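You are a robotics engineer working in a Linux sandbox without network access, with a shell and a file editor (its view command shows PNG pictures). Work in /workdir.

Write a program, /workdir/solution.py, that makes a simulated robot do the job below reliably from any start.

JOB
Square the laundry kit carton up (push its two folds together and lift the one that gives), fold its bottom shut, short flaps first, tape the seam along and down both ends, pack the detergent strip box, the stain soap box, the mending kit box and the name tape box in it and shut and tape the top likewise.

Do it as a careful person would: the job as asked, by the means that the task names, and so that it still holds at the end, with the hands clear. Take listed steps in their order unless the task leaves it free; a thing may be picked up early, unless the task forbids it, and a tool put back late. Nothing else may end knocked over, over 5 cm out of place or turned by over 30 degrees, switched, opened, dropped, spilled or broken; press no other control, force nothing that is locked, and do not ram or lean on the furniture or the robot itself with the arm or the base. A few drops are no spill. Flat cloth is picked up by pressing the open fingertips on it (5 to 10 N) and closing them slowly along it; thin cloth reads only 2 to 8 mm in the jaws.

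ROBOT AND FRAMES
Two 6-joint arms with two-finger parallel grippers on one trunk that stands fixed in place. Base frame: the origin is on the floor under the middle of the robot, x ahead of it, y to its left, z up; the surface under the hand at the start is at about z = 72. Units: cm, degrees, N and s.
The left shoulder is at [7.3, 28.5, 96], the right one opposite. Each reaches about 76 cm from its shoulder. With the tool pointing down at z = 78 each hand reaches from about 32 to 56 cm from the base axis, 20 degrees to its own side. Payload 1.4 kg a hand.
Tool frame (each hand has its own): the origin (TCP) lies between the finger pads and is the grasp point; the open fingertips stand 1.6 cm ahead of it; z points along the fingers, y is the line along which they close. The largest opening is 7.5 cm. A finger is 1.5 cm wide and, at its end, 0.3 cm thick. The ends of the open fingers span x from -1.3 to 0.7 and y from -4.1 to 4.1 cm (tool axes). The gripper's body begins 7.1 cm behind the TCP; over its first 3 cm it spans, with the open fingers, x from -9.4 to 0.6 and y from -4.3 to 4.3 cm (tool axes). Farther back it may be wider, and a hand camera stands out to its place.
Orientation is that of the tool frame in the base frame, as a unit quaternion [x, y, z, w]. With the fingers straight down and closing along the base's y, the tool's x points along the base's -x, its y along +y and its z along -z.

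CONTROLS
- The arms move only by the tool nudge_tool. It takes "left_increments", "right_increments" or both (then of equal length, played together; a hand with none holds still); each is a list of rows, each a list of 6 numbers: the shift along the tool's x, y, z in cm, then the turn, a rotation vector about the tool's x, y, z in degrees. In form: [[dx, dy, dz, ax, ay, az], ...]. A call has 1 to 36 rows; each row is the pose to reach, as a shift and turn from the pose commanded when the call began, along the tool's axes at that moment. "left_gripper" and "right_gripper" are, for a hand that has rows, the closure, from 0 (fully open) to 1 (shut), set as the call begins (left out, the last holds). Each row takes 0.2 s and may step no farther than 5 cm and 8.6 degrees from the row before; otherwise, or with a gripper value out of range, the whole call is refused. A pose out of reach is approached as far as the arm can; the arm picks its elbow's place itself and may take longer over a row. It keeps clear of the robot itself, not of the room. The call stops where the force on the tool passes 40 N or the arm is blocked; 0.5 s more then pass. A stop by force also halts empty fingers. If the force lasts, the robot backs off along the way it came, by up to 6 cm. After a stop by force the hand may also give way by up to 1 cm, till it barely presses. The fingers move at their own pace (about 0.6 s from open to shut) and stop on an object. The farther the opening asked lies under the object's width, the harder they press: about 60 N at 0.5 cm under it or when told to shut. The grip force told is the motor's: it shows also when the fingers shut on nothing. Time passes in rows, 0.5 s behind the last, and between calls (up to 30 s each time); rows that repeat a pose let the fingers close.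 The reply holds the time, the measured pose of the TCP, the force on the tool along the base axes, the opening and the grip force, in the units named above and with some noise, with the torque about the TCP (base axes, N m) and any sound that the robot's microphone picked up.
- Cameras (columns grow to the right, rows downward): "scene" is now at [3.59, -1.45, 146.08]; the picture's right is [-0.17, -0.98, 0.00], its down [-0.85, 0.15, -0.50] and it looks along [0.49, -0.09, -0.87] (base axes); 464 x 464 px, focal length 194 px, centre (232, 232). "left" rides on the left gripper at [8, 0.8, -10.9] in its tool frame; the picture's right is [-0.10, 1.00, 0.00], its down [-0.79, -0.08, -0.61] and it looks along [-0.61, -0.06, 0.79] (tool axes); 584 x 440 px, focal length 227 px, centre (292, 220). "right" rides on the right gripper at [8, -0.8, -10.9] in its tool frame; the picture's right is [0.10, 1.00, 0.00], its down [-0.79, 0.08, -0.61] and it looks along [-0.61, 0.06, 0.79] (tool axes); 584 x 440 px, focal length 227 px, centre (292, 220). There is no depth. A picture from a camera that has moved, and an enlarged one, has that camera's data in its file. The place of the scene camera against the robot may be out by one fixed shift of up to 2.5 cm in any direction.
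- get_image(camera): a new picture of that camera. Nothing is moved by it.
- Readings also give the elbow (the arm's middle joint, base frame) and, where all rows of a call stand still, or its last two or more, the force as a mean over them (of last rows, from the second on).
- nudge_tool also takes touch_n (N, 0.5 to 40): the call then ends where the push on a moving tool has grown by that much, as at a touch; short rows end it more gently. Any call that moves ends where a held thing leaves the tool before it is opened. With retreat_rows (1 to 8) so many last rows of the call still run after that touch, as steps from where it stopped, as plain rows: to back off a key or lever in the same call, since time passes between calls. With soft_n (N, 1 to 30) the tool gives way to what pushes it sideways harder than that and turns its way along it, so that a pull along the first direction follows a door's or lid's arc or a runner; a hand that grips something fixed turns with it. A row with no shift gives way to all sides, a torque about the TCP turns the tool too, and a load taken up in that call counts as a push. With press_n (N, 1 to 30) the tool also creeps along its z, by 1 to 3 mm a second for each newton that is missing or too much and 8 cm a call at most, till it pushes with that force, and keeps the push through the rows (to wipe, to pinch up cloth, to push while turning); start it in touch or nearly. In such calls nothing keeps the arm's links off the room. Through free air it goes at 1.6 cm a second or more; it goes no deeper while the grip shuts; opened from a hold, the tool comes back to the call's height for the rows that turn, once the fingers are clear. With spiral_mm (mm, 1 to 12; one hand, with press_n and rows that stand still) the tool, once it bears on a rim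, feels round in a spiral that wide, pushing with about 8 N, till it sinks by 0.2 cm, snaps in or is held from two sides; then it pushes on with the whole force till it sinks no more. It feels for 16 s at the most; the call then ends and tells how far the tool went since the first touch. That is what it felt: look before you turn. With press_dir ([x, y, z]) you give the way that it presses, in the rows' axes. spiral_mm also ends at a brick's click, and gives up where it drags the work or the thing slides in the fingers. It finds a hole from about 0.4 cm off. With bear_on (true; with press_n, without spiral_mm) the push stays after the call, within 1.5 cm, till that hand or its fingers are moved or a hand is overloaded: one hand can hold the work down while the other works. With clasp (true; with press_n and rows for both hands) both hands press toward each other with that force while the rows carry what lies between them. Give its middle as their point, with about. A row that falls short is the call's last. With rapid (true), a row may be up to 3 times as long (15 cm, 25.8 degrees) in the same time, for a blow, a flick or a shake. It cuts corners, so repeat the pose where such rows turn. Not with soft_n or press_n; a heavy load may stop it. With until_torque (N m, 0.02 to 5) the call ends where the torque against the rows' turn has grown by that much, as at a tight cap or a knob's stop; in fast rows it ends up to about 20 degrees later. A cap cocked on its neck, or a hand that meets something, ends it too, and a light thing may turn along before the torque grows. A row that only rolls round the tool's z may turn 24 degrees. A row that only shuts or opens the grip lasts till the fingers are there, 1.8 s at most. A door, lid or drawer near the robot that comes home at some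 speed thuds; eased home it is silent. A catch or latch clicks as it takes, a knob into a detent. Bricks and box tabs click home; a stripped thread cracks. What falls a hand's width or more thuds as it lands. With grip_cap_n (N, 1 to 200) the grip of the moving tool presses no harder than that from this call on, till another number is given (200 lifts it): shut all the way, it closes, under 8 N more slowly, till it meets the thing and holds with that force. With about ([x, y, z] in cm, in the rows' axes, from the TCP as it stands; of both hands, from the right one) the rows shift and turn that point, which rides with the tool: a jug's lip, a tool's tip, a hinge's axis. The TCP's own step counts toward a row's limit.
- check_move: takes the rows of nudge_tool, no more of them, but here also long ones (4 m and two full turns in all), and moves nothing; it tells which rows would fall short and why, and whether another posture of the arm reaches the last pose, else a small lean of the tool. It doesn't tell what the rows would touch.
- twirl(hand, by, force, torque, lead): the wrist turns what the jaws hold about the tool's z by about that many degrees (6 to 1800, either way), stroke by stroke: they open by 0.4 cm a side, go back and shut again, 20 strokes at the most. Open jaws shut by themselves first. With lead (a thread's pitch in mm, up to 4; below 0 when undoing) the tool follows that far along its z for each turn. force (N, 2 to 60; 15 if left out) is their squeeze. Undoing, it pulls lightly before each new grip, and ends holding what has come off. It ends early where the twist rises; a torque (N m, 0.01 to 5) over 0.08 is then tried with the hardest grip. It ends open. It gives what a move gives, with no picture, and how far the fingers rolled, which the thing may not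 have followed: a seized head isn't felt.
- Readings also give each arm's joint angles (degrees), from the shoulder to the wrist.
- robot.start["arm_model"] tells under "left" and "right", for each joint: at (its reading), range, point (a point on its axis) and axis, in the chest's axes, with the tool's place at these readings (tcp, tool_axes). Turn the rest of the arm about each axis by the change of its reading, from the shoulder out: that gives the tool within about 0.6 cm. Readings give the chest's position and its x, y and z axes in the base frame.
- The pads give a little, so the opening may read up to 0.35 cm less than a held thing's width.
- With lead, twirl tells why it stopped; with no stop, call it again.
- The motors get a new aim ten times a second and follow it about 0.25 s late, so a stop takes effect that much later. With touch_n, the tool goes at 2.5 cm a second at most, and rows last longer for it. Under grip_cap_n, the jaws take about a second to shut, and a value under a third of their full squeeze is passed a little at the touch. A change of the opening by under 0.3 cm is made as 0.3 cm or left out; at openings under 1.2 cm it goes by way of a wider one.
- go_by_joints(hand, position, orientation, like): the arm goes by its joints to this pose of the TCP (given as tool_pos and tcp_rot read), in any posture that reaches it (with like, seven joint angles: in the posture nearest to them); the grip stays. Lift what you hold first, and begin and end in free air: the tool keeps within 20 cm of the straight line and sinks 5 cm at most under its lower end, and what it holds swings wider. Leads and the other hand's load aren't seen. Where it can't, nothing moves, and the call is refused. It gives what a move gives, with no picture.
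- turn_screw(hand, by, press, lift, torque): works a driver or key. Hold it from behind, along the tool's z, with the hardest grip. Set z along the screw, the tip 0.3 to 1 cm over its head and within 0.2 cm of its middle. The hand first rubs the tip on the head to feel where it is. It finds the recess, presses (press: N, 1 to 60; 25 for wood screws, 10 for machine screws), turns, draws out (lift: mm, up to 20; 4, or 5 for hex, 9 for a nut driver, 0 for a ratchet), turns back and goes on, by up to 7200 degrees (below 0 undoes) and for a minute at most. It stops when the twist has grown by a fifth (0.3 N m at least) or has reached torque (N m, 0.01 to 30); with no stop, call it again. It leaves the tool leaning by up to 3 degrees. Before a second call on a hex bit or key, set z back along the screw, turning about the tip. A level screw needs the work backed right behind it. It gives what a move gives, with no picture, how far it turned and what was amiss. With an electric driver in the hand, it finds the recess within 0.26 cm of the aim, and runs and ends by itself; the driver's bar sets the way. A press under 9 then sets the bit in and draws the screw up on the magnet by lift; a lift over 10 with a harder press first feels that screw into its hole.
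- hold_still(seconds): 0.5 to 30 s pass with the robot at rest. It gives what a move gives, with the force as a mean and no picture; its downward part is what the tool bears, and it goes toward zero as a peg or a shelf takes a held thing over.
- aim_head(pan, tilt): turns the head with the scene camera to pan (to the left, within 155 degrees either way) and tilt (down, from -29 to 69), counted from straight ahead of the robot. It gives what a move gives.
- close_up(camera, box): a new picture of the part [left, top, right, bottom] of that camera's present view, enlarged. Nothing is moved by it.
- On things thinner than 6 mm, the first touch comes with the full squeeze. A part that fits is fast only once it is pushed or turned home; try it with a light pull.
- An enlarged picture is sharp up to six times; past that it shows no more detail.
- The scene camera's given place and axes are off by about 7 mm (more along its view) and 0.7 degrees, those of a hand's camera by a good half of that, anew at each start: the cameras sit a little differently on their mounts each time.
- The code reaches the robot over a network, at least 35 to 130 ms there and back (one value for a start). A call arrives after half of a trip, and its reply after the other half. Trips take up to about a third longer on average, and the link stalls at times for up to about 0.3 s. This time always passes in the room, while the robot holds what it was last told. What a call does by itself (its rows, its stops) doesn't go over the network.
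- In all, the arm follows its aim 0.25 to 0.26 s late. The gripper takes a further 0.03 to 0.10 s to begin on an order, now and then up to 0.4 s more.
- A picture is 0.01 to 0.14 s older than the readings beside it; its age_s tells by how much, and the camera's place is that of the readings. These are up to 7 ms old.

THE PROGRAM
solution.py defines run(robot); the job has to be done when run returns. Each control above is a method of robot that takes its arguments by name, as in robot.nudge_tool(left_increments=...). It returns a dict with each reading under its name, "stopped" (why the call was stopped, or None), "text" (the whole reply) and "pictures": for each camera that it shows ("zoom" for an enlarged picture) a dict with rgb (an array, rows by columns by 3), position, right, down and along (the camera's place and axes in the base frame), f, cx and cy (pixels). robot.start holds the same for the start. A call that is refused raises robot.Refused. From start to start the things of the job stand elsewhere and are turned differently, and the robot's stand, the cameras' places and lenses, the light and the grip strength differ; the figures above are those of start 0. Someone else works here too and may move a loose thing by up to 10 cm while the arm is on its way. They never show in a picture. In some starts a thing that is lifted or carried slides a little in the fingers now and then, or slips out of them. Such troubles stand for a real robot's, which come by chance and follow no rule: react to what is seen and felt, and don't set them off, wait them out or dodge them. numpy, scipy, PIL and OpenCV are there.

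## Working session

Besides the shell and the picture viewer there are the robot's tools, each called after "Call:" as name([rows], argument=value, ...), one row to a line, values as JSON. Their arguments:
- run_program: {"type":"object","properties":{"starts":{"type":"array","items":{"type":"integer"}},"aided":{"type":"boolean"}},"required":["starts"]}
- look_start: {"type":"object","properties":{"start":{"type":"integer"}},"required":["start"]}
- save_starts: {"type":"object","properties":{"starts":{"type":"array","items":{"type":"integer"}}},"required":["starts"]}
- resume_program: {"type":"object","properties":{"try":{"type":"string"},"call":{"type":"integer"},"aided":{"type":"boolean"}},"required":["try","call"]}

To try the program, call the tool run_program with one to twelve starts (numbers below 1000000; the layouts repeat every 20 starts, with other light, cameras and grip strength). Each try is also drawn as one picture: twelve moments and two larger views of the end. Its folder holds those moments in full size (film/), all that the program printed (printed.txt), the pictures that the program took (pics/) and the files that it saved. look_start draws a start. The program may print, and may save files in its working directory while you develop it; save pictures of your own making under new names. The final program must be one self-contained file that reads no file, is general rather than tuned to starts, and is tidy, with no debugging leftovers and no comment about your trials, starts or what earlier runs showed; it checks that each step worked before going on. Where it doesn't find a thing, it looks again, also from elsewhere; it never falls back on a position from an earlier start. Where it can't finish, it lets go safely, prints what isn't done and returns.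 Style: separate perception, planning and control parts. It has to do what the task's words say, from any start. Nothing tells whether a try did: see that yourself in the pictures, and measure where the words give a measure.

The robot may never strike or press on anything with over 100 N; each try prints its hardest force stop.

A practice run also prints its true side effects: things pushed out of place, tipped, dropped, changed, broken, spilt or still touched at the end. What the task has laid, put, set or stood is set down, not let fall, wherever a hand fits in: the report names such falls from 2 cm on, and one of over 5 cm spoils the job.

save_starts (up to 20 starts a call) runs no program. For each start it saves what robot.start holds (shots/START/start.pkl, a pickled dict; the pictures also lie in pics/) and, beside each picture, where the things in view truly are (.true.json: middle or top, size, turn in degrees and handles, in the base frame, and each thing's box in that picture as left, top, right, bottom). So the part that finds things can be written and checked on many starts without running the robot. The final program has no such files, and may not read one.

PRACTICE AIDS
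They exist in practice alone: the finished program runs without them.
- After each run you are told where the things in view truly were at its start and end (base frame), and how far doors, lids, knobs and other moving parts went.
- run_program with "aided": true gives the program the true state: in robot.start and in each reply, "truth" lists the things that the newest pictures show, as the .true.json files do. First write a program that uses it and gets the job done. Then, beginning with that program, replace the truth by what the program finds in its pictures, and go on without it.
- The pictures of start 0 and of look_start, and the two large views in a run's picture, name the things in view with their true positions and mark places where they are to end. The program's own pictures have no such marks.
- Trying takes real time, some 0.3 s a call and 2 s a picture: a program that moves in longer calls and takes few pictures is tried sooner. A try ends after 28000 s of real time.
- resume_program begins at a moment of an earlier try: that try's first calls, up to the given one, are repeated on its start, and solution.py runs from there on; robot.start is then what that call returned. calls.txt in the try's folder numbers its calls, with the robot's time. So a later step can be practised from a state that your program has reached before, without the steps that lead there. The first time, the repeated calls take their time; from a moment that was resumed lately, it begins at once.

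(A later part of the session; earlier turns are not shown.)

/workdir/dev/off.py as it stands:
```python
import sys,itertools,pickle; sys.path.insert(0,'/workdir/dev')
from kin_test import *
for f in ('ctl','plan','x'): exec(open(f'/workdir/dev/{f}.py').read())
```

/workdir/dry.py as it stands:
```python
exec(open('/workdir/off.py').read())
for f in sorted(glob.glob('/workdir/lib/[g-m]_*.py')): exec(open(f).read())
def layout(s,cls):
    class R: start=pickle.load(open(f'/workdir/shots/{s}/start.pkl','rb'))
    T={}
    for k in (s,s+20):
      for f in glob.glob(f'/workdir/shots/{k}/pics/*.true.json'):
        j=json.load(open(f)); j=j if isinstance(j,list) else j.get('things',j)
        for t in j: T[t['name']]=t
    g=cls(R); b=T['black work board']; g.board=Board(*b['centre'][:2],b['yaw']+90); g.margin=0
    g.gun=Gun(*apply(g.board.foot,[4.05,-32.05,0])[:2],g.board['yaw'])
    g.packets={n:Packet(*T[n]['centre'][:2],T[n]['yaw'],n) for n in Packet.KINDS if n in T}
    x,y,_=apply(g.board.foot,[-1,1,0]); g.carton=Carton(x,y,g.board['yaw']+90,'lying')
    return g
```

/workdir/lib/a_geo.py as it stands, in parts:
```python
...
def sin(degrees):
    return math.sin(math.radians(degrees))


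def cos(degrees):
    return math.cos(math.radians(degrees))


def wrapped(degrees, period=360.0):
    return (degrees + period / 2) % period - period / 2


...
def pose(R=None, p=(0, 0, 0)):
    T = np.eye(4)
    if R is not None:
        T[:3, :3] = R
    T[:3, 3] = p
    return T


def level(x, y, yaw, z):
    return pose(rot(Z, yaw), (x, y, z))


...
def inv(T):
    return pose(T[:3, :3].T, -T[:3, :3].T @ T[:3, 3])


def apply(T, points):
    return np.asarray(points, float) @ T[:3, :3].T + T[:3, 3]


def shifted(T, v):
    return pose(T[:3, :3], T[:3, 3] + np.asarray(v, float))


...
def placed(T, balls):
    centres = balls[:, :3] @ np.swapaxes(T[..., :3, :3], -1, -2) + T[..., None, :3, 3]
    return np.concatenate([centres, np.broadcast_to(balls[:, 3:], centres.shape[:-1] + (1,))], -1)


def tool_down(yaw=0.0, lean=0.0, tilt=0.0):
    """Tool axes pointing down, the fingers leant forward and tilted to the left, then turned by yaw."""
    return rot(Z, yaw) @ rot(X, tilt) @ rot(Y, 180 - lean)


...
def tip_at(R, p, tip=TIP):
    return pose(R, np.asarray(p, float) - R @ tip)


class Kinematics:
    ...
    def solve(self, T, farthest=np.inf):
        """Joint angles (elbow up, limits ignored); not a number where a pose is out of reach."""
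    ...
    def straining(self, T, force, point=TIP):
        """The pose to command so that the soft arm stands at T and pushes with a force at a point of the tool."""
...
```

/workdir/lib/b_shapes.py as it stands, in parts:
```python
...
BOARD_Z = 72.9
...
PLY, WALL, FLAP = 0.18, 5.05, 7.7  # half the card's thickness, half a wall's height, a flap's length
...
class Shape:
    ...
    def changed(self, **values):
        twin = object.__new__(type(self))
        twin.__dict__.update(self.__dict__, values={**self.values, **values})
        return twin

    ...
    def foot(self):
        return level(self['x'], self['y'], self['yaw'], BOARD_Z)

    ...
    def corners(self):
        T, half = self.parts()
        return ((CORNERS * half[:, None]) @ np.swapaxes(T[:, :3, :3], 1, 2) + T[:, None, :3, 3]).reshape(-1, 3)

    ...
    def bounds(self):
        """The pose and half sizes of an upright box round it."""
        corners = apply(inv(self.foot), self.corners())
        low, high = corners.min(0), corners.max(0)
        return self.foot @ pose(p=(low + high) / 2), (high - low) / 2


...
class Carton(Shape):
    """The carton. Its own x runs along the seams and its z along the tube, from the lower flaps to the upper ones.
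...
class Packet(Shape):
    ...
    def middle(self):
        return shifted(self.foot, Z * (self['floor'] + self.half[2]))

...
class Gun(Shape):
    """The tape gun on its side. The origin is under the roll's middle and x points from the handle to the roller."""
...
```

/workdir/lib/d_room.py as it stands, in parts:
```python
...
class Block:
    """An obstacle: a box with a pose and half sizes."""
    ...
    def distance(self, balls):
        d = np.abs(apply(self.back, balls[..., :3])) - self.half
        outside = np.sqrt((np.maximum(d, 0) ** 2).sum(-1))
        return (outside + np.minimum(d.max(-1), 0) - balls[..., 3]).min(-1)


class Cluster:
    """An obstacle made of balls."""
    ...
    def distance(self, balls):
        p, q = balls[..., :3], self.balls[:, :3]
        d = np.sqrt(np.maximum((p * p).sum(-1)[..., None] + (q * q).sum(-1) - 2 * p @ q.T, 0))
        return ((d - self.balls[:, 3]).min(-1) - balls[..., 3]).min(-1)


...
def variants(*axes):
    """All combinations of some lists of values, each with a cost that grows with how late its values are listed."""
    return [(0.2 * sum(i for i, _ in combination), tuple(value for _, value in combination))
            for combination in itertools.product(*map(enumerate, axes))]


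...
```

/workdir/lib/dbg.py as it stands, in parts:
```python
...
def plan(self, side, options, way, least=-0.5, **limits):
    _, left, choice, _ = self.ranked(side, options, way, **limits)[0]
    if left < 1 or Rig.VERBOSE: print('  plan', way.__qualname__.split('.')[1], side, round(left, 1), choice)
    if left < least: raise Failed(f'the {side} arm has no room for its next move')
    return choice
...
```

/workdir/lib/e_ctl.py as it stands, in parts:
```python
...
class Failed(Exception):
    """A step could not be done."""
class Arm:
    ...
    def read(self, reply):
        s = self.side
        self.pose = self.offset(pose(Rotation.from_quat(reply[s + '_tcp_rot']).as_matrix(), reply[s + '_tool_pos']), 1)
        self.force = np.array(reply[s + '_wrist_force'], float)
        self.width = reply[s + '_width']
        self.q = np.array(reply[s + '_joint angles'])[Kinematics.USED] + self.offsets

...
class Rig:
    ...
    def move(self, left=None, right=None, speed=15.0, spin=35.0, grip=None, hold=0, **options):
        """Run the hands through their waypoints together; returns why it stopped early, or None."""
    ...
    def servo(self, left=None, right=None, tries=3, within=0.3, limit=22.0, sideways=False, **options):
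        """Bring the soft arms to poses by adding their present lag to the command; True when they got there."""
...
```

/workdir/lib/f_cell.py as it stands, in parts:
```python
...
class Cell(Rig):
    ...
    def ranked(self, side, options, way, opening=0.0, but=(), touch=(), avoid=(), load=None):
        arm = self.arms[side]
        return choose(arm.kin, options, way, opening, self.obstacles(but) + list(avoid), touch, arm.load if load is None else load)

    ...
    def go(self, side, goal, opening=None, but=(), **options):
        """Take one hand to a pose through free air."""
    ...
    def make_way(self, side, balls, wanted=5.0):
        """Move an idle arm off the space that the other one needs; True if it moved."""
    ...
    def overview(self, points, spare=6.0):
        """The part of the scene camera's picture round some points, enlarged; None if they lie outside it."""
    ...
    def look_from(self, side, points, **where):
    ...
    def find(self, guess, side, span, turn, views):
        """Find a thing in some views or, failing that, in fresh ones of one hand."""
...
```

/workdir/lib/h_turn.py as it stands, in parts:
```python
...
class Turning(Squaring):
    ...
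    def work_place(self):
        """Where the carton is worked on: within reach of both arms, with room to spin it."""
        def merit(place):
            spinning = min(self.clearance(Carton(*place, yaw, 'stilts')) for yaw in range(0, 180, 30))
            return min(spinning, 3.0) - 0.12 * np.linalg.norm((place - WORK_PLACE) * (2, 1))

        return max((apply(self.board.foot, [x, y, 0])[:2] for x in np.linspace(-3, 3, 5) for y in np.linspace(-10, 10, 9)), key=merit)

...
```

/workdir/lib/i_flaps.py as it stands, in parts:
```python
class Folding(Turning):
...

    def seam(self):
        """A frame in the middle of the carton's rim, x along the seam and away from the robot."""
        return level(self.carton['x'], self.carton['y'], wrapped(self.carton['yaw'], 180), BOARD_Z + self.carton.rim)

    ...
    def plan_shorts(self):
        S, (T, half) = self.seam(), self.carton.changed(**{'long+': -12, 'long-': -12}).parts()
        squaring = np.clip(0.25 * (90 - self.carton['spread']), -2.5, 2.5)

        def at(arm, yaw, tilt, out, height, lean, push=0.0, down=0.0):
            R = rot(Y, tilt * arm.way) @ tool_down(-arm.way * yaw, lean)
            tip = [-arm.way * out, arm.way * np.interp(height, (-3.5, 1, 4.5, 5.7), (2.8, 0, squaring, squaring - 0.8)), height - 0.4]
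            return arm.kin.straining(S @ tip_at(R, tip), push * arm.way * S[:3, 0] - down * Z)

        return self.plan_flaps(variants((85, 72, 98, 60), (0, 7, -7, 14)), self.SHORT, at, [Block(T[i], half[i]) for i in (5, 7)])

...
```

```bash
cd /workdir; for n in 21 22 23 24 26; do echo "--- e$n"; cat dev/e$n.py; done; cat runs/060_start18/printed.txt | cut -c1-170 | head -40
```

```text
--- e21
def others(g):
    for t in g.reply.get('truth',[]):
        if ('tape' in t['name'] or 'strip' in t['name']) and 'box' not in t['name']: print('   ',{k:v for k,v in t.items() if k not in('box','handles','size')})

def run(robot):
    g=Rig(robot); R=g.right; L=g.left; g.VERBOSE=False
    g.resume('053_start18',75)
    S,H=standing(g); top=H+.18; d=-S[:3,0]
    RT=apply(inv(HOLD),ROLLER); GT=apply(inv(HOLD),[-1,-1,2.9])
    def P(a,z,th,fa=0,fz=0):
        T=gun_at(apply(S,[a,0,top+z]),d,th)
        T=R.kin.straining(T,4.7*Z,GT)
        return R.kin.straining(T,S[:3,:3]@[fa,0,fz],RT)
    def st(tag):
        p=apply(inv(S)@R.pose,RT)-[0,0,top]; show(g,f'{tag} n={g.n} roller {p}'); others(g)
    hp=lambda a,t,z,yaw,f=0: L.kin.straining(S@tip_at(tool_down(yaw,45),[a,t,H+z]),-f*Z,TIP)
    g.move(left=[hp(-7.5,0,3,-25),hp(-8,14,4,-45),hp(5,15,4,-65)],speed=10); st('left off')
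    g.move(right=[P(-3,1.25,50,-1.5,-8),P(-7,1.25,44,-1.5,-8)],speed=3,hold=1); st('-7')
    g.move(left=[hp(7,8,3,-65),hp(7,0,2.5,-65),hp(7,0,.5,-65,18)],speed=6,hold=1); st('left on')
    g.mark('left on')
    sh=lambda n: g.shot(n,at=apply(S,[-10,0,top]),size=24)
    g.move(right=[P(-11,1.25,40,-1.5,-8)],speed=3,hold=1); st('edge'); sh('a0')
    g.move(right=[P(-12.2,.9,40,1,-6),P(-12.6,-.5,40,4,-2)],speed=3,hold=1); st('round'); sh('a1')
    g.move(right=[P(-12.6,-6,40,4,-2)],speed=3,hold=1); st('down'); sh('a2')
    g.mark('down')
    for i,(a,z,th) in enumerate(((-13,-6,52),(-13.7,-6,64),(-14.2,-6.5,72),(-14.2,-8.5,72))):
        g.move(right=P(a,z,th,4,-2),speed=3,spin=15,hold=1); st(f'cut{th}'); print([k for k in g.reply if 'sound' in k or 'heard' in k]); sh(f'a{3+i}')
    g.mark('cut')
--- e22
def run(robot):
    g=Rig(robot); R=g.right; L=g.left; g.VERBOSE=False
    g.resume('051_start18',54)
    spin_standing(g,(41,-7),-35); spin_standing(g,(41,-13),-80)
    G=pose(rot(Z,-1),[39.8,-6.2,72.9])@pose(None,[3.55,-32.25,0])
    G1=shifted(turned(G,Z,42,apply(G,[-3,0,0])),[0,-3,0])
    stage_gun(g,G,G1)
    S,H=standing(g); S=S if S[1,0]<0 else S@pose(rot(Z,180))
    hp=lambda z,f=0: L.kin.straining(S@tip_at(tool_down(5,45),[-6.5,0,H+z]),-f*Z,TIP)
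    g.move(left=hp(9),grip={'left':0})
    g.move(left=[hp(2),hp(.5,8)],speed=4,hold=1); show(g,'8')
    g.move(left=hp(.5,18),speed=4,hold=1); show(g,'18')
    g.mark('held')
    take_gun(g,G1); show(g,'gun')
--- e23
def run(robot):
    g=Rig(robot); R=g.right; L=g.left; g.VERBOSE=False
    g.resume('057_start18',76)
    S,H,top,P,st=taper(g)
    sh=lambda n,a: g.shot(n,at=apply(S,[a,0,top-2]),size=26)
    g.travel(right=P(19,5,80)); g.move(right=P(16,-5,84),hold=2); st('beside')
    g.mark('beside')
    g.move(right=P(12.6,-5,84,-2),speed=3,hold=2); st('touch'); sh('a0',12)
    g.move(right=P(12.6,-5,84,-5),speed=3,hold=2); st('press')
    g.move(right=P(12.6,-.5,80,-5,2),speed=3,hold=1); st('up')
    g.move(right=[P(12.2,.9,78,-4,-2),P(11,1.25,76,-3,-7),P(8,1.25,72,-2,-8)],speed=3,hold=1); st('top')
    g.move(right=P(2,1.25,64,-1.5,-8),speed=3,hold=1); st('mid'); sh('a1',8)
    g.mark('mid')
    g.move(left=[shifted(L.aim,4*Z),pose(tool_down(-30,35),[42,28,100])],speed=10); st('left off')
    g.move(right=[P(-3,1.25,57,-1.5,-8),P(-9,1.25,50,-1.5,-8)],speed=3,hold=1); st('-9'); sh('a2',-10)
    g.mark('-9')
    for i,p in enumerate(((-11.5,1.25,48,-1.5,-5),(-13,.8,46,-1,-2),(-13.8,-1,45,0,-2),(-13.5,-4,44,0,-2),(-13.3,-7.5,44,0,-2))):
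        g.move(right=P(*p),speed=3,hold=1); st(str(p))
        if i>1: sh(f'a{1+i}',-11)
        g.mark()
--- e24
def hand_look(g,name,side,eye,at,size=22):
    arm=g.arms[side]; T=look_pose(arm,np.array(eye,float),at)
    g.travel(**{side:T},hold=2)
    c=g.picture(side); u=c.project(np.array(at,float)); h=c.f*size/2/np.linalg.norm(np.array(at)-c.T[:3,3])
    z=g.picture(side,[max(0,u[0]-h),max(0,u[1]-h),min(584,u[0]+h),min(440,u[1]+h)])
    cv2.imwrite(name+'.png',z.rgb[...,::-1])

def run(robot):
    g=Rig(robot); R=g.right; L=g.left; g.VERBOSE=False
    g.resume('058_start18',98)
    S,H,top,P,st=taper(g)
    sh=lambda n,a: g.shot(n,at=apply(S,[a,0,top-2]),size=26)
    sh('a0',6)
    for i,p in enumerate(((-13.3,-7.5,52,1,-2),(-13.3,-7.5,58,1,-2),(-13.6,-7.5,64,1,-2),(-14,-7.5,70,1,-2),(-14,-9,70,1,-2),(-19,-9,60))):
        g.move(right=P(*p),speed=3,spin=15,hold=1); st(str(p)); g.mark()
        if i in (1,3): sh(f'a{1+i//2}',-11)
    g.move(right=[P(-19,5,60),P(20,10,80)],speed=10); sh('a3',-8)
    hand_look(g,'a4','left',apply(S,[-30,8,24]),apply(S,[-11,0,15]))
    g.mark('cut')
--- e26
def keep(g,name,c):
    import pickle
    cv2.imwrite(name+'.png',c.rgb[...,::-1])
    pickle.dump(dict(T=c.T,f=c.f,centre=c.centre,truth=c.truth,left=g.left.pose,right=g.right.pose,ql=g.left.q,qr=g.right.q,al=g.left.aim,ar=g.right.aim),open(name+'.pkl','wb'))

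def run(robot):
    g=Rig(robot); g.VERBOSE=False; rng=np.random.default_rng(1)
    park={'left':pose(tool_down(35,25),[28,48,102]),'right':pose(tool_down(-35,25),[28,-52,102])}
    g.move(left=shifted(g.left.aim,[0,0,102-g.left.aim[2,3]]),right=shifted(g.right.aim,[0,0,102-g.right.aim[2,3]]))
    g.travel(**park,hold=2)
    c=g.picture('scene'); keep(g,'s',c)
    at=np.array([t for t in c.truth if t['name'].endswith('left wall')][0]['centre'])+[0,-3,0]
    for side in ('left','right'):
        arm=g.arms[side]; n=0
        while n<7:
            R=tool_down(rng.uniform(-100,100),rng.uniform(-10,45))@rot(X,rng.uniform(-15,15))
            C=(pose(R)@CAM[side]); d=C[:3,:3]@unit([0,-.45,1])
            if d[2]>-.5: continue
            T=pose(R,at+d*(rng.uniform(104,116)-at[2])/d[2]-C[:3,3])
            if room_left(arm.kin,T,7.5)<3.5 or T[2,3]<92 or T[0,3]>52 or abs(arm.kin.solve(T)[0]-(-35 if side=='left' else 15))>35: continue
            g.travel(**{side:T},hold=2); keep(g,f'{side[0]}{n}',g.picture(side)); n+=1
        g.travel(**{side:park[side]})
ramp of force
air n=115 roller [8.84 4.71 4.2 ] th=62 C[-0.  0.] tip0  f[ 0.4 -0.8  2.3] tq[-0.27  0.3  -0.2 ] 
9 2.2 n=116 roller [8.77 4.83 2.38] th=62 C[-0.  0.] tip0  f[ 0.4 -0.7  2. ] tq[-0.24  0.28 -0.2 ] 
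7 1.6 n=117 roller [6.94 5.01 1.99] th=61 C[0. 0.] tip0  f[ 0.1 -0.9  1.9] tq[-0.17  0.25 -0.12] 
5 1.0 n=118 roller [5.1  4.85 1.41] th=61 C[0. 0.] tip0  f[-0.3 -1.3  3.1] tq[-0.33  0.3  -0.08] 
3 0.4 n=119 roller [3.19 5.05 0.85] th=61 C[0. 0.] tip0  f[-0.2 -1.2  2.1] tq[-0.13  0.24 -0.04] 
1 -0.2 n=120 roller [1.19 4.94 0.21] th=61 C[0. 0.] tip0  f[-0.6 -1.9  3.9] tq[-0.33  0.37 -0.04] 
-1 -0.8 n=121 roller [-0.67  5.4   0.22] th=60 C[0. 0.] tip0  f[-0.5 -2.1  2.1] tq[0.04 0.29 0.04] 
-3 -1.4 n=122 roller [-2.54  5.82  0.25] th=60 C[0. 0.] tip0  f[-0.7 -2.4  1.2] tq[0.23 0.24 0.13] 
-5 -2.0 n=123 roller [-4.25  6.1   0.23] th=60 C[0. 0.] tip0  f[-1.  -2.5 -0.4] tq[0.44 0.11 0.3 ] 
up n=124 roller [-4.7   5.4   5.89] th=61 C[0. 0.] tip0  f[-0.4 -1.5  1.9] tq[-0.04  0.23 -0.  ] 
up n=125 roller [-4.38  5.06 14.  ] th=61 C[-0. -0.] tip-0  f[-0.4 -1.8  2.3] tq[-0.05  0.29 -0.01] 
hops
on n=127 roller [ 9.12 -3.76  0.18] th=61 C[-0.  0.] tip0  f[ 0.1 -2.4 -0.4] tq[0.66 0.31 0.04] 
rolled n=128 roller [ 5.7  -4.    0.27] th=60 C[-0.  0.] tip-0  f[-1.  -3.1  0.4] tq[0.52 0.25 0.24] 
hop n=130 roller [ 5.23 -4.98  3.3 ] th=61 C[-0.  0.] tip-0  f[-0.6 -2.6  4. ] tq[-0.18  0.47 -0.04] 
on n=131 roller [ 5.18 -3.98  0.26] th=61 C[-0.  0.] tip-0  f[-0.4 -2.4  0.4] tq[0.42 0.26 0.1 ] 
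rolled n=132 roller [ 1.75 -4.1   0.33] th=59 C[-0.  0.] tip-0  f[-1.  -2.3 -1. ] tq[0.5  0.06 0.33] 
hop n=134 roller [-0.   -4.83  3.41] th=61 C[-0.  0.] tip-0  f[-0.3 -1.7  2.6] tq[-0.08  0.34 -0.06] 
on n=135 roller [ 0.12 -3.98  0.33] th=61 C[-0.  0.] tip-0  f[-0.6 -2.8  0.6] tq[0.38 0.26 0.15] 
rolled n=136 roller [-3.07 -4.29  0.4 ] th=59 C[-0.  0.] tip-0  f[-1.  -2.2 -1.9] tq[ 0.45 -0.05  0.41] 
hop n=138 roller [-5.97 -4.8   3.68] th=61 C[-0.  0.] tip-0  f[-0.4 -1.6  2.3] tq[-0.07  0.29 -0.02] 
on n=139 roller [-5.87 -4.12  0.44] th=61 C[-0.  0.] tip-0  f[-0.5 -2.  -1.3] tq[0.42 0.04 0.23] 
rolled n=140 roller [-9.27 -4.33  0.5 ] th=60 C[-0.  0.] tip-0  f[-0.6 -1.4 -3.2] tq[ 0.41 -0.19  0.39] 
up n=141 roller [-9.48 -4.89 13.87] th=61 C[-0. -0.] tip-0  f[-0.3 -1.7  1.6] tq[0.04 0.27 0.02] 
steep
on n=143 roller [8.76 0.23 0.24] th=87 C[-0.  0.] tip0  f[ 1.3 -0.4 -1.1] tq[ 0.25  0.45 -0.19] 
rolled n=144 roller [1.77 0.16 0.36] th=87 C[-0.  0.] tip0  f[ 1.2  0.4 -1.2] tq[ 0.18  0.47 -0.16] 
up n=145 roller [ 2.25  0.15 13.46] th=88 C[-0.  0.] tip-0  f[ 1.6  0.7 -1.8] tq[ 0.22  0.66 -0.17] 
== MARK done 148
```

```bash
cd /workdir; cat lib/c_see.py
```

```text
# ======================================================================================
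# Perception: pictures, and models fitted to their edges
# ======================================================================================

def band(value, low, high, soft):
    return np.clip(np.minimum(value - low, high - value) / soft + 0.5, 0, 1)


def camera_pose(picture):
    return pose(squared(np.column_stack([picture['right'], picture['down'], picture['along']])), picture['position'])


def hidden(eye, points, T, half):
    """Which points lie behind one of some boxes, seen from the eye."""
    origin = (eye - T[:, :3, 3])[:, None] @ T[:, :3, :3]
    way = unit(points - eye) @ T[:, :3, :3] + 1e-9
    a, b = (0.03 - half[:, None] - origin) / way, (half[:, None] - 0.03 - origin) / way
    enter, leave = np.minimum(a, b).max(-1), np.maximum(a, b).min(-1)
    return ((enter < leave) & (enter > 0) & (enter < np.linalg.norm(points - eye, axis=-1) - 0.25)).any(0)


class View:
    """A picture with its camera; `robot` lists clusters of balls that may hide things."""
    TURNS = 16
    DOUBT = np.array([0.2, 0.2, 0.2, 0.4, 0.4, 0.4])

    def __init__(self, picture, robot=(), T=None):
        self.rgb = np.ascontiguousarray(picture['rgb'], dtype=np.uint8)
        self.T = camera_pose(picture) if T is None else T
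        self.f, self.centre = picture['f'], np.array([picture['cx'], picture['cy']]) - 0.5
        self.size = np.array(self.rgb.shape[1::-1])
        self.tone = cv2.GaussianBlur(np.log(self.rgb.astype(np.float32) + 40), (0, 0), 0.7)
        grid = np.stack(np.meshgrid(*(np.arange(1.5, n, 4) for n in self.size)), -1)
        covered = hidden(self.T[:3, 3], self.T[:3, 3] + 500 * self.rays(grid.reshape(-1, 2)), PLATFORM.T[None], PLATFORM.half[None])
        self.clear = cv2.resize((~covered).reshape(grid.shape[:2]).astype(np.uint8), self.rgb.shape[1::-1])
        for balls in robot:
            self.blot(balls)
        self.clear = cv2.erode(self.clear, np.ones((7, 7), np.uint8), borderValue=0)
        self.doubt = self.DOUBT
        self.coupling = None
        self.cache, self.maps = {}, {}

    def blot(self, balls):
        ring = np.array([[cos(a), sin(a), 0] for a in range(0, 360, 30)])
        p = apply(inv(self.T), balls[:, :3])
        ahead = p[:, 2] > 1.5
        if ahead.any():
            p = (p[ahead, None] + ring * balls[ahead, 3, None, None] * 1.1).reshape(-1, 3)
            pixels = np.clip(p[:, :2] / p[:, 2:] * self.f + self.centre, -4000, 4000)
            cv2.fillConvexPoly(self.clear, cv2.convexHull(pixels.astype(np.int32)), 0)

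    def project(self, points, T=None):
        p = apply(inv(self.T if T is None else T), points)
        return p[..., :2] / np.maximum(p[..., 2:], 1e-3) * self.f + self.centre

    def look_up(self, image, pixels, *layer):
        u = np.clip(np.rint(pixels), 0, self.size - 1).astype(int)
        return image[(*layer, u[..., 1], u[..., 0])]

    def rays(self, pixels):
        d = (np.asarray(pixels, float) - self.centre) / self.f
        return unit(np.concatenate([d, np.ones(d.shape[:-1] + (1,))], -1)) @ self.T[:3, :3].T

    def shows(self, points):
        """Which points are in the picture and not behind the robot."""
        return self.look_up(self.clear, self.project(points)) > 0

    def scale(self, point):
        """Pixels per cm at a point."""
        return self.f / max(np.linalg.norm(np.asarray(point) - self.T[:3, 3]), 5.0)

    def colour(self, names):
        """For each pixel, how well it has one of the named colours (0 to 1)."""
        if 'hsv' not in self.cache:
            rgb = cv2.GaussianBlur(self.rgb.astype(np.float32), (0, 0), 0.8) + 1
            top = rgb.max(-1)
            grey = rgb[(rgb.min(-1) > 0.75 * top) & (top > 35) & (top < 245)]
            if len(grey) > 500:
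                rgb /= np.median(grey / grey.mean(1, keepdims=True), 0)
            self.cache['hsv'] = cv2.split(cv2.cvtColor(rgb / 255, cv2.COLOR_RGB2HSV))
        hue, sat, val = self.cache['hsv']
        for name in names:
            if name not in self.cache:
                (h0, h1), sats, vals = PALETTE[name]
                self.cache[name] = (band((hue - h0 + 20) % 360 - 20, 0, h1 - h0, 5) if h1 > h0 else 1) * \
                    band(sat, *sats, 0.08) * band(val, *vals, 0.06)
        return np.max([self.cache[name] for name in names], 0)

    def evidence(self, colours, reach):
        """Maps (0 to 255), one for each way that an outline's outside can face, of an edge within `reach` pixels that has
        the colours on its inside; the last map is that of the colours."""
        key = (colours, reach)
        if key not in self.maps:
            if 'edges' not in self.cache:
                gx, gy = (cv2.Sobel(self.tone, cv2.CV_32F, i, 1 - i, scale=0.125) for i in (1, 0))
                xx, yy, xy = (gx * gx).sum(-1), (gy * gy).sum(-1), (gx * gy).sum(-1)
                size = np.sqrt((xx - yy) ** 2 + 4 * xy * xy) + 1e-9
                self.cache['edges'] = np.clip((np.sqrt(size) - 0.012) / 0.05, 0, 1), (xx - yy) / size, 2 * xy / size
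            strength, c2, s2 = self.cache['edges']
            inside, maps = self.colour(colours), []
            disc = cv2.getStructuringElement(cv2.MORPH_ELLIPSE, (2 * reach + 1,) * 2)
            for angle in np.arange(self.TURNS) * 360 / self.TURNS:
                fitting = np.clip((c2 * cos(2 * angle) + s2 * sin(2 * angle) - 0.6) / 0.25, 0, 1)
                behind = np.roll(inside, (round(3 * sin(angle)), round(3 * cos(angle))), (0, 1))
                edges = cv2.blur((strength * fitting * behind).astype(np.float32), (3, 3))
                maps.append(cv2.blur(cv2.dilate(np.minimum(1.5 * edges, 1), disc), (reach | 1,) * 2))
            self.maps = {**dict(list(self.maps.items())[-1:]), key: (255 * np.array(maps + [inside])).astype(np.uint8)}
        return self.maps[key]

    def edges(self, pixels, normals, reach):
        """How far along each normal the nearest clear edge lies, and how clear it is."""
        steps = np.arange(-reach - 2, reach + 3, dtype=np.float32)
        across = pixels[:, None] + normals[:, None] * steps[:, None]
        profile = 0
        for side in (-2.5, -1.2, 0, 1.2, 2.5):
            grid = (across + side * normals[:, None, ::-1] * [1, -1]).astype(np.float32)
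            profile = profile + cv2.remap(self.tone, grid, None, cv2.INTER_LINEAR, borderMode=cv2.BORDER_REPLICATE) / 5
        slope = np.linalg.norm(profile[:, 2:] - profile[:, :-2], axis=-1) / 2
        a, b, c = slope[:, :-2], slope[:, 1:-1], slope[:, 2:]
        clear = np.clip(b - 0.008, 0, None) / (b + 0.04) * ((b >= a) & (b > c))
        best = np.arange(len(pixels)), np.argmax(clear * np.exp(-(steps[2:-2] / reach) ** 2), 1)
        fine = (a[best] - c[best]) / (2 * np.minimum(a[best] + c[best] - 2 * b[best], -1e-6))
        return steps[2:-2][best[1]] + np.clip(fine, -0.5, 0.5), clear[best]


PALETTE = {'dark': ((0, 0), (-1, 0.3), (-1, 0.52)),
           'card': ((22, 48), (0.27, 0.8), (0.1, 2)),
           'amber': ((20, 44), (0.62, 2), (0.12, 2)),
           'red': ((340, 372), (0.22, 2), (0.15, 2)),
           'yellow': ((43.5, 66), (0.33, 2), (0.15, 2)),
           'teal': ((165, 198), (0.22, 2), (0.1, 2)),
           'blue': ((208, 240), (0.28, 2), (0.12, 2))}

BOX_EDGES = [(axis, (axis + 1) % 3, (axis + 2) % 3, a, b) for axis in range(3) for a in (-1, 1) for b in (-1, 1)]


class Outline:
    """Points on the edges and faces of a shape that a view shows; they ride on the shape's parts."""

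    def __init__(self, shape, view, others=(), spacing=1.0, whole=False):
        T, half = shape.parts()
        eye, step = view.T[:3, 3], shape.SPACING * spacing
        rings, edges, faces = shape.rings(), [], []
        for i in set(range(len(T))) - {ring[0] for ring in rings}:
            local, h = apply(inv(T[i]), eye), half[i]
            for k, m, n, a, b in BOX_EDGES:
                facing = int(a * local[m] > h[m]) + int(b * local[n] > h[n])
                if h[k] > 0.5 and (facing == 1 or (facing == 2 and min(h[m], h[n]) > 0.5)):
                    count = max(1, round(2 * h[k] / step))
                    rows = np.zeros((count, 10))
                    rows[:, 1 + k] = (np.arange(count) + 0.5) / count * 2 * (h[k] - 0.2) - (h[k] - 0.2)
                    rows[:, 0], rows[:, 1 + m], rows[:, 1 + n], rows[:, 4 + k] = i, a * h[m], b * h[n], 1
                    rows[:, 7 + m], rows[:, 7 + n] = a * h[m], b * h[n]
                    edges.append(rows)
            k = int(np.argmin(h))
            grid = np.array([[a, b] for a in (-0.7, 0, 0.7) for b in (-0.7, 0, 0.7)])
            faces.append(np.column_stack([np.full(9, i), np.insert(grid, k, np.sign(local[k]), 1) * h]))
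        for i, height, radius in rings:
            angles = np.linspace(0, 360, round(6.3 * radius / step), endpoint=False)
            edges.append([[i, radius * cos(a), radius * sin(a), height, -sin(a), cos(a), 0, cos(a), sin(a), 0] for a in angles])
        hiding = [np.concatenate(each) for each in zip((T, half), *(other.parts() for other in others))]

        def visible(rows):
            points = self.on(T, rows)
            return rows[~hidden(eye, points, *hiding) & (whole | view.shows(points))]

        self.edge, self.face = visible(np.vstack(edges)), visible(np.vstack(faces))
        self.points, self.inner = self.on(T, self.edge), self.on(T, self.face)
        turn = T[self.edge[:, 0].astype(int), :3, :3]
        self.along, self.out = ((turn @ self.edge[:, k:k + 3, None])[..., 0] for k in (4, 7))
        self.pixels = view.project(self.points)
        self.normals = self.facing(view, self.points, self.along, unit(self.out))

    @staticmethod
    def on(T, rows):
        T = T[rows[:, 0].astype(int)]
        return (T[:, :3, :3] @ rows[:, 1:4, None])[..., 0] + T[:, :3, 3]

    @staticmethod
    def facing(view, points, along, out):
        pixels = view.project(points)
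        normals = unit((view.project(points + 0.1 * along) - pixels + 1e-9)[..., ::-1] * [1, -1])
        return normals * np.where(((view.project(points + 0.1 * out) - pixels) * normals).sum(-1, keepdims=True) < 0, -1, 1)


def agreement(shape, views, within, shifts=np.zeros((1, 3)), others=(), spacing=1.5, parts=None):
    """For each shift of a shape, the evidence summed over its visible points, and their number."""
    total, count = np.zeros(len(shifts)), np.zeros(len(shifts))
    for view in views:
        line = Outline(shape, view, others, spacing, whole=True)
        reach = int(np.clip(2 ** round(math.log2(within * view.scale(shape.foot[:3, 3]))), 1, 16))
        maps = view.evidence(shape.COLOURS, reach)
        turn = np.rint(np.arctan2(line.normals[:, 1], line.normals[:, 0]) * View.TURNS / (2 * np.pi)).astype(int) % View.TURNS
        layers, points = np.concatenate([turn, np.full(len(line.inner), View.TURNS)]), np.vstack([line.points, line.inner])
        if parts is not None:
            chosen = np.isin(np.concatenate([line.edge[:, 0], line.face[:, 0]]), parts)
            layers, points = layers[chosen], points[chosen]
        pixels = view.project(points + shifts[:, None])
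        seen = view.look_up(view.clear, pixels)
        total += (view.look_up(maps, pixels, layers) * seen).sum(1) / 255
        count += seen.sum(1)
    return total, count


def quality(shape, views, within=0.25, others=(), parts=None):
    """The mean evidence for a shape where it stands."""
    total, count = agreement(shape, views, within, others=others, spacing=1.0, parts=parts)
    return float(total[0] / (count[0] + 8))


def search(shape, views, span, turn, step, within=None, others=(), keep=1):
    """The likeliest places for a shape within `span` cm (along its own x and y) and `turn` degrees of where it is."""
    axes = [np.linspace(-s, s, 2 * math.ceil(s / step) + 1) for s in np.broadcast_to(span, 2)]
    shifts = np.stack([*np.meshgrid(*axes), np.zeros((len(axes[1]), len(axes[0])))], -1).reshape(-1, 3) @ shape.foot[:3, :3].T
    radius = np.linalg.norm(shape.bounds()[1][:2])
    yaws = shape['yaw'] + np.linspace(-turn, turn, 2 * math.ceil(math.radians(turn) * radius / step / 1.5) + 1)
    merit = []
    for yaw in yaws:
        total, count = agreement(shape.changed(yaw=yaw), views, within or 0.7 * step, shifts, others, 2.0)
        merit.append(total - 0.35 * count)
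    merit, found = np.array(merit), []
    for _ in range(keep):
        i, j = np.unravel_index(np.argmax(merit), merit.shape)
        found.append(shape.changed(x=shape['x'] + shifts[j, 0], y=shape['y'] + shifts[j, 1], yaw=yaws[i]))
        near = np.hypot(np.radians(yaws - yaws[i])[:, None] * radius / 1.5, np.linalg.norm(shifts - shifts[j], axis=1))
        merit[near < 2.5 * step] = -np.inf
    return found


def corrected(T, error):
    """A camera's pose after a shift and a turn, both along the base's axes."""
    return pose(spun(error[3:]) @ T[:3, :3], T[:3, 3] + error[:3])


def refine(shapes, doubts, views, reaches=(8, 6, 4, 3, 2), others=(), common=(), errors=None):
    """Fit shapes to the edges in the views, each camera giving way within its doubt.

    `doubts` names each shape's free parameters with their spreads. `common` holds the spreads of errors that act on
    the cameras through their `coupling`. Returns the shapes, those errors and each camera's whole error."""
    free = [(i, name, spread) for i, doubt in enumerate(doubts) for name, spread in doubt.items()]
    spreads = np.concatenate([[spread for *_, spread in free], common] + [view.doubt for view in views])
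    shared, n = slice(len(free), len(free) + len(common)), len(spreads)
    maps = np.zeros((len(views), 6, n))
    for v, view in enumerate(views):
        maps[v, :, shared.stop + 6 * v:shared.stop + 6 * v + 6] = np.eye(6)
        if len(common):
            maps[v, :, shared] = view.coupling
    change, given = np.zeros(n), [view.T for view in views]
    if errors is not None:
        change[shared.stop:] = np.ravel(errors)

    def moved():
        now = [shape.changed() for shape in shapes]
        for (i, name, _), amount in zip(free, change):
            now[i].values[name] += amount
        return now

    for reach in reaches:
        now = moved()
        nudged = [now[i].changed(**{name: now[i][name] + 0.05}).parts()[0] for i, name, _ in free]
        rows, offsets, weights = [np.zeros((0, n))], [[]], [[]]
        for view, T, to_camera in zip(views, given, maps):
            view.T = corrected(T, to_camera @ change)
            for i, shape in enumerate(now):
                line = Outline(shape, view, [*now[:i], *now[i + 1:], *others])
                if not len(line.points):
                    continue

                def slope(points):
                    return ((view.project(points) - line.pixels) * line.normals).sum(-1) / 0.05

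                turns = np.cross(math.radians(0.05) * np.eye(3)[:, None], line.points - view.T[:3, 3])
                J = np.vstack([slope(line.points - 0.05 * np.eye(3)[:, None]), slope(line.points - turns)]).T @ to_camera
                for k in range(len(free)):
                    if free[k][0] == i:
                        J[:, k] = slope(Outline.on(nudged[k], line.edge))
                offset, clear = view.edges(line.pixels, line.normals, reach)
                own = view.look_up(view.colour(shape.COLOURS), line.pixels + line.normals * (offset[:, None] - 2.5))
                rows.append(J)
                offsets.append(offset)
                weights.append(clear * (0.15 + 0.85 * own))
            view.T = T
        J, offset, weight, step = np.vstack(rows), np.concatenate(offsets), np.concatenate(weights), np.zeros(n)
        for scale in (1.0, 0.6, 0.35, 0.3):
            width = max(scale * reach, 0.8)
            w = weight / (1 + ((offset - J @ step) / width) ** 2) ** 2 / (2 + width * width)
            step = np.linalg.solve((J.T * w) @ J + np.diag(spreads ** -2.0), (J.T * w) @ offset - change / spreads ** 2)
        change += step
    return moved(), change[shared], maps @ change


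def scan(shape, name, values, views, parts=None):
    """The shape with that value of one parameter which the views bear out best."""
    tries = [shape.changed(**{name: value}) for value in values]
    sums = [agreement(each, views, 0.35, spacing=1.0, parts=parts) for each in tries]
    return tries[int(np.argmax([total[0] - 0.4 * count[0] for total, count in sums]))]


def fitted(shape, views, span, turn, others=(), **doubts):
    """A shape found within `span` cm and `turn` degrees of where it is expected, and the quality of the fit."""
    step = min(1.6, 1.6 * shape.SPACING)
    shape = search(shape, views, span, turn, step, others=others)[0]
    shape = search(shape, views, step, min(turn, 8), step / 3, others=others)[0]
    given = [view.T for view in views]
    (shape,), _, errors = refine([shape], [dict(x=1, y=1, yaw=4, **doubts)], views, (6, 5, 4, 3, 2), others)
    for view, error in zip(views, errors):
        view.T = corrected(view.T, error)
    rating = quality(shape, views, others=others)
    for view, T in zip(views, given):
        view.T = T
    return shape, rating
```

```bash
cd /workdir; sed -i 's/0.25 \* (90 - self.carton/0.17 * (90 - self.carton/' lib/i_flaps.py; cat > lib/j_tape.py <<'E'


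class Taping(Folding):
    """Working the tape gun with the right hand while the left one holds the flaps down."""
    CARRYING = pose(tool_down(0, 10), [-9.5, -2.6, 2.3])    # the hand's pose on the lying gun, to move it
    WORKING = pose(tool_down(180, -25), [-10, -2.6, 2.3])  # and to tape with it
    WEIGHT, MASS_POINT = 4.7, np.array([-1.5, -1.2, 2.9])
    # The roller's way: how far along the seam and how high over the lid, the gun's slope, and the push along and up in N.
    STRIP = ((19, 5, 80, 0, 0), (16, -5, 84, 0, 0), (12.6, -5, 84, -5, 0), (12.6, -0.5, 80, -5, 2), (12.2, 0.9, 78, -4, -2),
             (11, 1.25, 76, -3, -7), (8, 1.25, 72, -2, -8), (2, 1.25, 64, -1.5, -8), (-5, 1.25, 55, -1.5, -8), (-5, 14, 55, 0, 0))

    def bearing(self, gun, hold, push=(0, 0, 0)):
        """The command that holds the gun at a pose against its weight and pushes with its roller."""
        kin, back = self.right.kin, inv(hold)
        return kin.straining(kin.straining(gun @ hold, self.WEIGHT * Z, apply(back, self.MASS_POINT)), push, apply(back, Gun.ROLLER))

    @staticmethod
    def gun_on(S, along, up, slope, aside=0.0):
        """The gun's pose with its roller at a place over the seam S."""
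        u, v = cos(slope) * X - sin(slope) * Z, sin(slope) * X + cos(slope) * Z
        return S @ tip_at(np.column_stack([u, v, np.cross(u, v)]), [along, aside, PLY + up], Gun.ROLLER)

    def holding(self, S, yaw, lean, up=0.5, force=0.0):
        return self.left.kin.straining(S @ tip_at(tool_down(yaw, lean), [-6.5, 0, up]), -force * Z)

    def taping_room(self, carton):
        """The room left when this carton is taped, and the left hand's turn and lean for it."""
        S, load = self.seam(carton), placed(inv(self.WORKING), Gun.BALLS)
        limits = dict(but=[self.carton, self.gun], touch=[Block(*carton.changed(**dict.fromkeys(Carton.UPPER, 90)).bounds())])
        _, right, _, q = self.ranked('right', variants(), lambda: [self.gun_on(S, *step[:3]) @ self.WORKING for step in self.STRIP],
                                     load=load, **limits)[0]
        _, left, choice, _ = self.ranked('left', variants((5, 15, -5, 25), (45, 35, 55, 25)), lambda *c: [self.holding(S, *c, up) for up in (0.5, 9)],
                                         OPEN, avoid=[Cluster(self.right.kin.balls(q[7], 2.3, load))], **limits)[0]
        return min(left, right), choice

    def gun_place(self, carton):
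        """Where the gun can lie so that the right hand takes it both ways, clear of the spinning carton."""
        spinning = Cluster(np.array([[carton['x'], carton['y'], BOARD_Z + z, 15.0] for z in (0, 8, 16)]))
        options = []
        for x, y, yaw in itertools.product(range(-6, 13, 3), range(-39, -14, 3), range(0, 100, 8)):
            gun = Gun(*apply(self.board.foot, [x, y, 0])[:2], self.board['yaw'] + yaw)
            balls = placed(gun.foot, Gun.BALLS)
            over = (np.abs(apply(inv(self.board.foot), balls[2:, :3])[:, :2]) - (16, 43)).max()
            if over < 0 and spinning.distance(balls) > 0:
                options.append((0.01 * yaw + 0.04 * math.hypot(x - 4, y + 32) + 0.3 * max(0.0, 5 - spinning.distance(balls)), (gun,)))
        return self.plan('right', options, lambda gun: [shifted(gun.foot @ hold, up * Z) for hold in (self.CARRYING, self.WORKING) for up in (0, 9)],
                         opening=5.5, but=[self.gun, self.carton], avoid=[spinning])[0]

    def find_gun(self):
        views = [self.look_from('right', self.gun.corners(), near=22, far=38), self.overview(self.gun.corners(), 14)]
        self.gun = self.find(self.gun, 'right', 12, 30, [view for view in views if view is not None])

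    def take_gun(self, hold):
        arm = self.right
        for _ in range(3):
            self.find_gun()
            T = self.gun.foot @ hold
            self.go('right', shifted(T, 8 * Z), 6.0)
            self.move(right=shifted(T, 3 * Z), speed=10)
            self.servo(right=T, tries=2, speed=6)
            self.move(right=arm.aim, grip={'right': 0.0}, hold=4)
            if 1.6 < arm.width < 3.0:
                arm.load, lying, self.gun = placed(inv(hold), Gun.BALLS + [0, 0, 0, 0.7]), self.gun, None
                self.move(right=[self.bearing(shifted(lying.foot, up * Z), hold) for up in (1, 5)], speed=6)
                return
            self.move(right=arm.aim, grip={'right': 6.0}, hold=3)
            self.move(right=shifted(T, 9 * Z))
        raise Failed('the tape gun cannot be gripped')

    def lay_gun(self, gun, hold):
        arm = self.right
        self.go('right', self.bearing(shifted(gun.foot, 6 * Z), hold), speed=15)
        self.move(right=self.bearing(shifted(gun.foot, 2.5 * Z), hold), speed=8)
        self.servo(right=shifted(gun.foot @ hold, 1.5 * Z), tries=1, speed=6)
        self.move(right=[self.bearing(gun.foot, hold), gun.foot @ hold], speed=2, hold=1)
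        self.move(right=arm.aim, grip={'right': 6.0}, hold=3)
        arm.load, self.gun = None, gun
        self.move(right=shifted(arm.aim, 9 * Z))

    def move_gun(self, gun):
        self.take_gun(self.CARRYING)
        self.lay_gun(gun, self.CARRYING)

    def lay_strip(self):
        """Lay one strip up the far end wall and along the seam, well past its middle."""
        S, (_, choice), rack = self.seam(), self.taping_room(self.carton), self.gun

        def roller(*steps):
            return [self.bearing(self.gun_on(S, *step[:3]), self.WORKING, S[:3, :3] @ (step[3], 0, step[4])) for step in steps]

        self.go('left', self.holding(S, *choice, 9), OPEN)
        self.servo(self.holding(S, *choice, 5.5), tries=1)
        self.move([self.holding(S, *choice, 2), self.holding(S, *choice, 0.5, 8), self.holding(S, *choice, 0.5, 18)], speed=4, hold=1)
        self.left.busy, self.carton = True, self.carton.changed(**dict.fromkeys(Carton.UPPER, 90))
        self.take_gun(self.WORKING)
        self.go('right', *roller(self.STRIP[0]), speed=15)
        self.move(right=roller(self.STRIP[1]), speed=8, hold=2)
        self.look()
        self.move(right=roller(self.STRIP[2]), speed=3, hold=2)
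        self.move(right=roller(*self.STRIP[3:8]), speed=3, hold=1)
        self.look()
        self.left.busy = False
        self.move([shifted(self.left.aim, 4 * Z), shifted(self.left.aim, 9 * Z)], speed=8)
        self.make_way('left', self.right.kin.balls(self.right.kin.solve(np.array(roller(*self.STRIP[7:]))), 2.3, self.right.load))
        self.move(right=roller(self.STRIP[8]), speed=3, hold=1)
        self.move(right=roller(self.STRIP[9]), speed=6)
        self.look()
        self.lay_gun(rack, self.WORKING)
E
python3 - <<'E'
s=open('/workdir/lib/i_flaps.py').read()
s=s.replace('''    def seam(self):
        """A frame in the middle of the carton's rim, x along the seam and away from the robot."""
        return level(self.carton['x'], self.carton['y'], wrapped(self.carton['yaw'], 180), BOARD_Z + self.carton.rim)''','''    def seam(self, carton=None):
        """A frame in the middle of the carton's rim, x along the seam and away from the robot."""
        carton = carton or self.carton
        return level(carton['x'], carton['y'], wrapped(carton['yaw'] + 20, 180) - 20, BOARD_Z + carton.rim)''')
open('/workdir/lib/i_flaps.py','w').write(s)
E
cat > t.py <<'E'
exec(open('/workdir/dry.py').read())
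for s in (17,1,4,13,2,18):
    g=layout(s,Taping); p=g.work_place(); print(s,p,g.board.values)
    c=Carton(*p,0,'stilts'); t=time.time()
    try: gp=g.gun_place(c); print(' gun',apply(inv(g.board.foot),gp.foot[:3,3]),gp['yaw'],round(time.time()-t,1))
    except Failed as e: print(e)
    for st in ('stilts','upright'):
        for dx in (0,4):
            print('  ',st,dx,[(az,round(float(g.taping_room(Carton(p[0]+dx,p[1],az,st))[0]),1)) for az in (-10,-20,-30,-40,-50,-60,-70,-80,-90)])
E
python3 t.py
```

```text
17 [36.39 -7.97] {'x': 34.8, 'y': -3.0, 'yaw': 1.0}
 gun [  3. -30.   0.] 33.0 0.1
   stilts 0 [(-10, -99.0), (-20, -0.5), (-30, 0.0), (-40, -0.2), (-50, -0.2), (-60, -0.2), (-70, -99.0), (-80, -99.0), (-90, -99.0)]
   stilts 4 [(-10, -99.0), (-20, -99.0), (-30, -2.6), (-40, -0.3), (-50, -0.2), (-60, -0.2), (-70, -99.0), (-80, -99.0), (-90, -99.0)]
   upright 0 [(-10, -3.8), (-20, -2.7), (-30, -1.0), (-40, -0.2), (-50, -0.2), (-60, -0.2), (-70, -0.2), (-80, -0.2), (-90, -99.0)]
   upright 4 [(-10, -99.0), (-20, -6.5), (-30, -4.8), (-40, -2.5), (-50, -0.2), (-60, -0.2), (-70, -0.2), (-80, -0.5), (-90, -99.0)]
1 [33.66 -8.51] {'x': 30.4, 'y': -15.9, 'yaw': -2.0}
 gun [  3. -33.   0.] 6.0 0.1
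   stilts 0 [(-10, -99.0), (-20, -2.3), (-30, -0.8), (-40, -0.4), (-50, -0.2), (-60, -0.2), (-70, -99.0), (-80, -99.0), (-90, -99.0)]
   stilts 4 [(-10, -99.0), (-20, -99.0), (-30, -4.6), (-40, -2.5), (-50, -0.2), (-60, -0.2), (-70, -99.0), (-80, -99.0), (-90, -99.0)]
   upright 0 [(-10, -5.4), (-20, -4.5), (-30, -3.0), (-40, -1.0), (-50, -0.2), (-60, -0.2), (-70, -0.2), (-80, -0.2), (-90, -99.0)]
   upright 4 [(-10, -9.2), (-20, -8.4), (-30, -6.8), (-40, -4.7), (-50, -2.0), (-60, -0.2), (-70, -0.2), (-80, -0.2), (-90, -99.0)]
4 [37.28 -9.67] {'x': 40.8, 'y': -19.5, 'yaw': 3.0}
 gun [  3. -30.   0.] 35.0 0.1
   stilts 0 [(-10, -99.0), (-20, -1.8), (-30, 0.1), (-40, -0.2), (-50, -0.2), (-60, -0.2), (-70, -99.0), (-80, -99.0), (-90, -99.0)]
   stilts 4 [(-10, -99.0), (-20, -99.0), (-30, -0.9), (-40, -0.2), (-50, -0.2), (-60, -0.2), (-70, -99.0), (-80, -99.0), (-90, -99.0)]
   upright 0 [(-10, -2.2), (-20, -1.9), (-30, 0.1), (-40, -0.2), (-50, -0.2), (-60, -0.2), (-70, -0.2), (-80, -0.2), (-90, -99.0)]
   upright 4 [(-10, -99.0), (-20, -1.9), (-30, -0.2), (-40, -0.2), (-50, -0.2), (-60, -0.2), (-70, -0.2), (-80, -0.2), (-90, -99.0)]
13 [36.53 -9.13] {'x': 34.9, 'y': -16.6, 'yaw': -1.0}
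 gun [  0. -33.   0.] 15.0 0.1
   stilts 0 [(-10, -99.0), (-20, -0.8), (-30, 0.1), (-40, -0.2), (-50, -0.2), (-60, -0.2), (-70, -99.0), (-80, -99.0), (-90, -99.0)]
   stilts 4 [(-10, -99.0), (-20, -99.0), (-30, -3.0), (-40, -0.8), (-50, -0.2), (-60, -0.2), (-70, -99.0), (-80, -99.0), (-90, -99.0)]
   upright 0 [(-10, -3.9), (-20, -3.0), (-30, -1.4), (-40, -0.2), (-50, -0.2), (-60, -0.2), (-70, -0.2), (-80, -0.2), (-90, -99.0)]
   upright 4 [(-10, -99.0), (-20, -6.8), (-30, -5.2), (-40, -3.0), (-50, -0.3), (-60, -0.2), (-70, -0.2), (-80, -0.2), (-90, -99.0)]
2 [37.2 -8.1] {'x': 35.7, 'y': -10.6, 'yaw': 0.0}
 gun [  3. -30.   0.] 32.0 0.1
   stilts 0 [(-10, -99.0), (-20, -1.1), (-30, 0.1), (-40, -0.2), (-50, -0.2), (-60, -0.2), (-70, -99.0), (-80, -99.0), (-90, -99.0)]
   stilts 4 [(-10, -99.0), (-20, -99.0), (-30, -2.8), (-40, -0.6), (-50, -0.2), (-60, -0.2), (-70, -99.0), (-80, -99.0), (-90, -99.0)]
   upright 0 [(-10, -3.9), (-20, -2.8), (-30, -1.2), (-40, -0.2), (-50, -0.2), (-60, -0.2), (-70, -0.2), (-80, -0.2), (-90, -99.0)]
   upright 4 [(-10, -99.0), (-20, -6.7), (-30, -5.0), (-40, -2.8), (-50, -0.2), (-60, -0.2), (-70, -0.2), (-80, -0.5), (-90, -99.0)]
18 [36.76 -8.65] {'x': 39.8, 'y': -6.2, 'yaw': -1.0}
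 gun [  3. -27.   0.] 47.0 0.1
   stilts 0 [(-10, -99.0), (-20, -0.5), (-30, 0.1), (-40, -0.2), (-50, -0.2), (-60, -0.2), (-70, -99.0), (-80, -99.0), (-90, -99.0)]
   stilts 4 [(-10, -99.0), (-20, -99.0), (-30, -0.2), (-40, -0.2), (-50, -0.2), (-60, -0.2), (-70, -99.0), (-80, -99.0), (-90, -99.0)]
   upright 0 [(-10, -2.2), (-20, -2.1), (-30, -0.4), (-40, -0.2), (-50, -0.2), (-60, -0.2), (-70, -0.2), (-80, -0.2), (-90, -99.0)]
   upright 4 [(-10, -99.0), (-20, -2.5), (-30, -0.9), (-40, -0.2), (-50, -0.2), (-60, -0.2), (-70, -0.2), (-80, -0.2), (-90, -99.0)]
```

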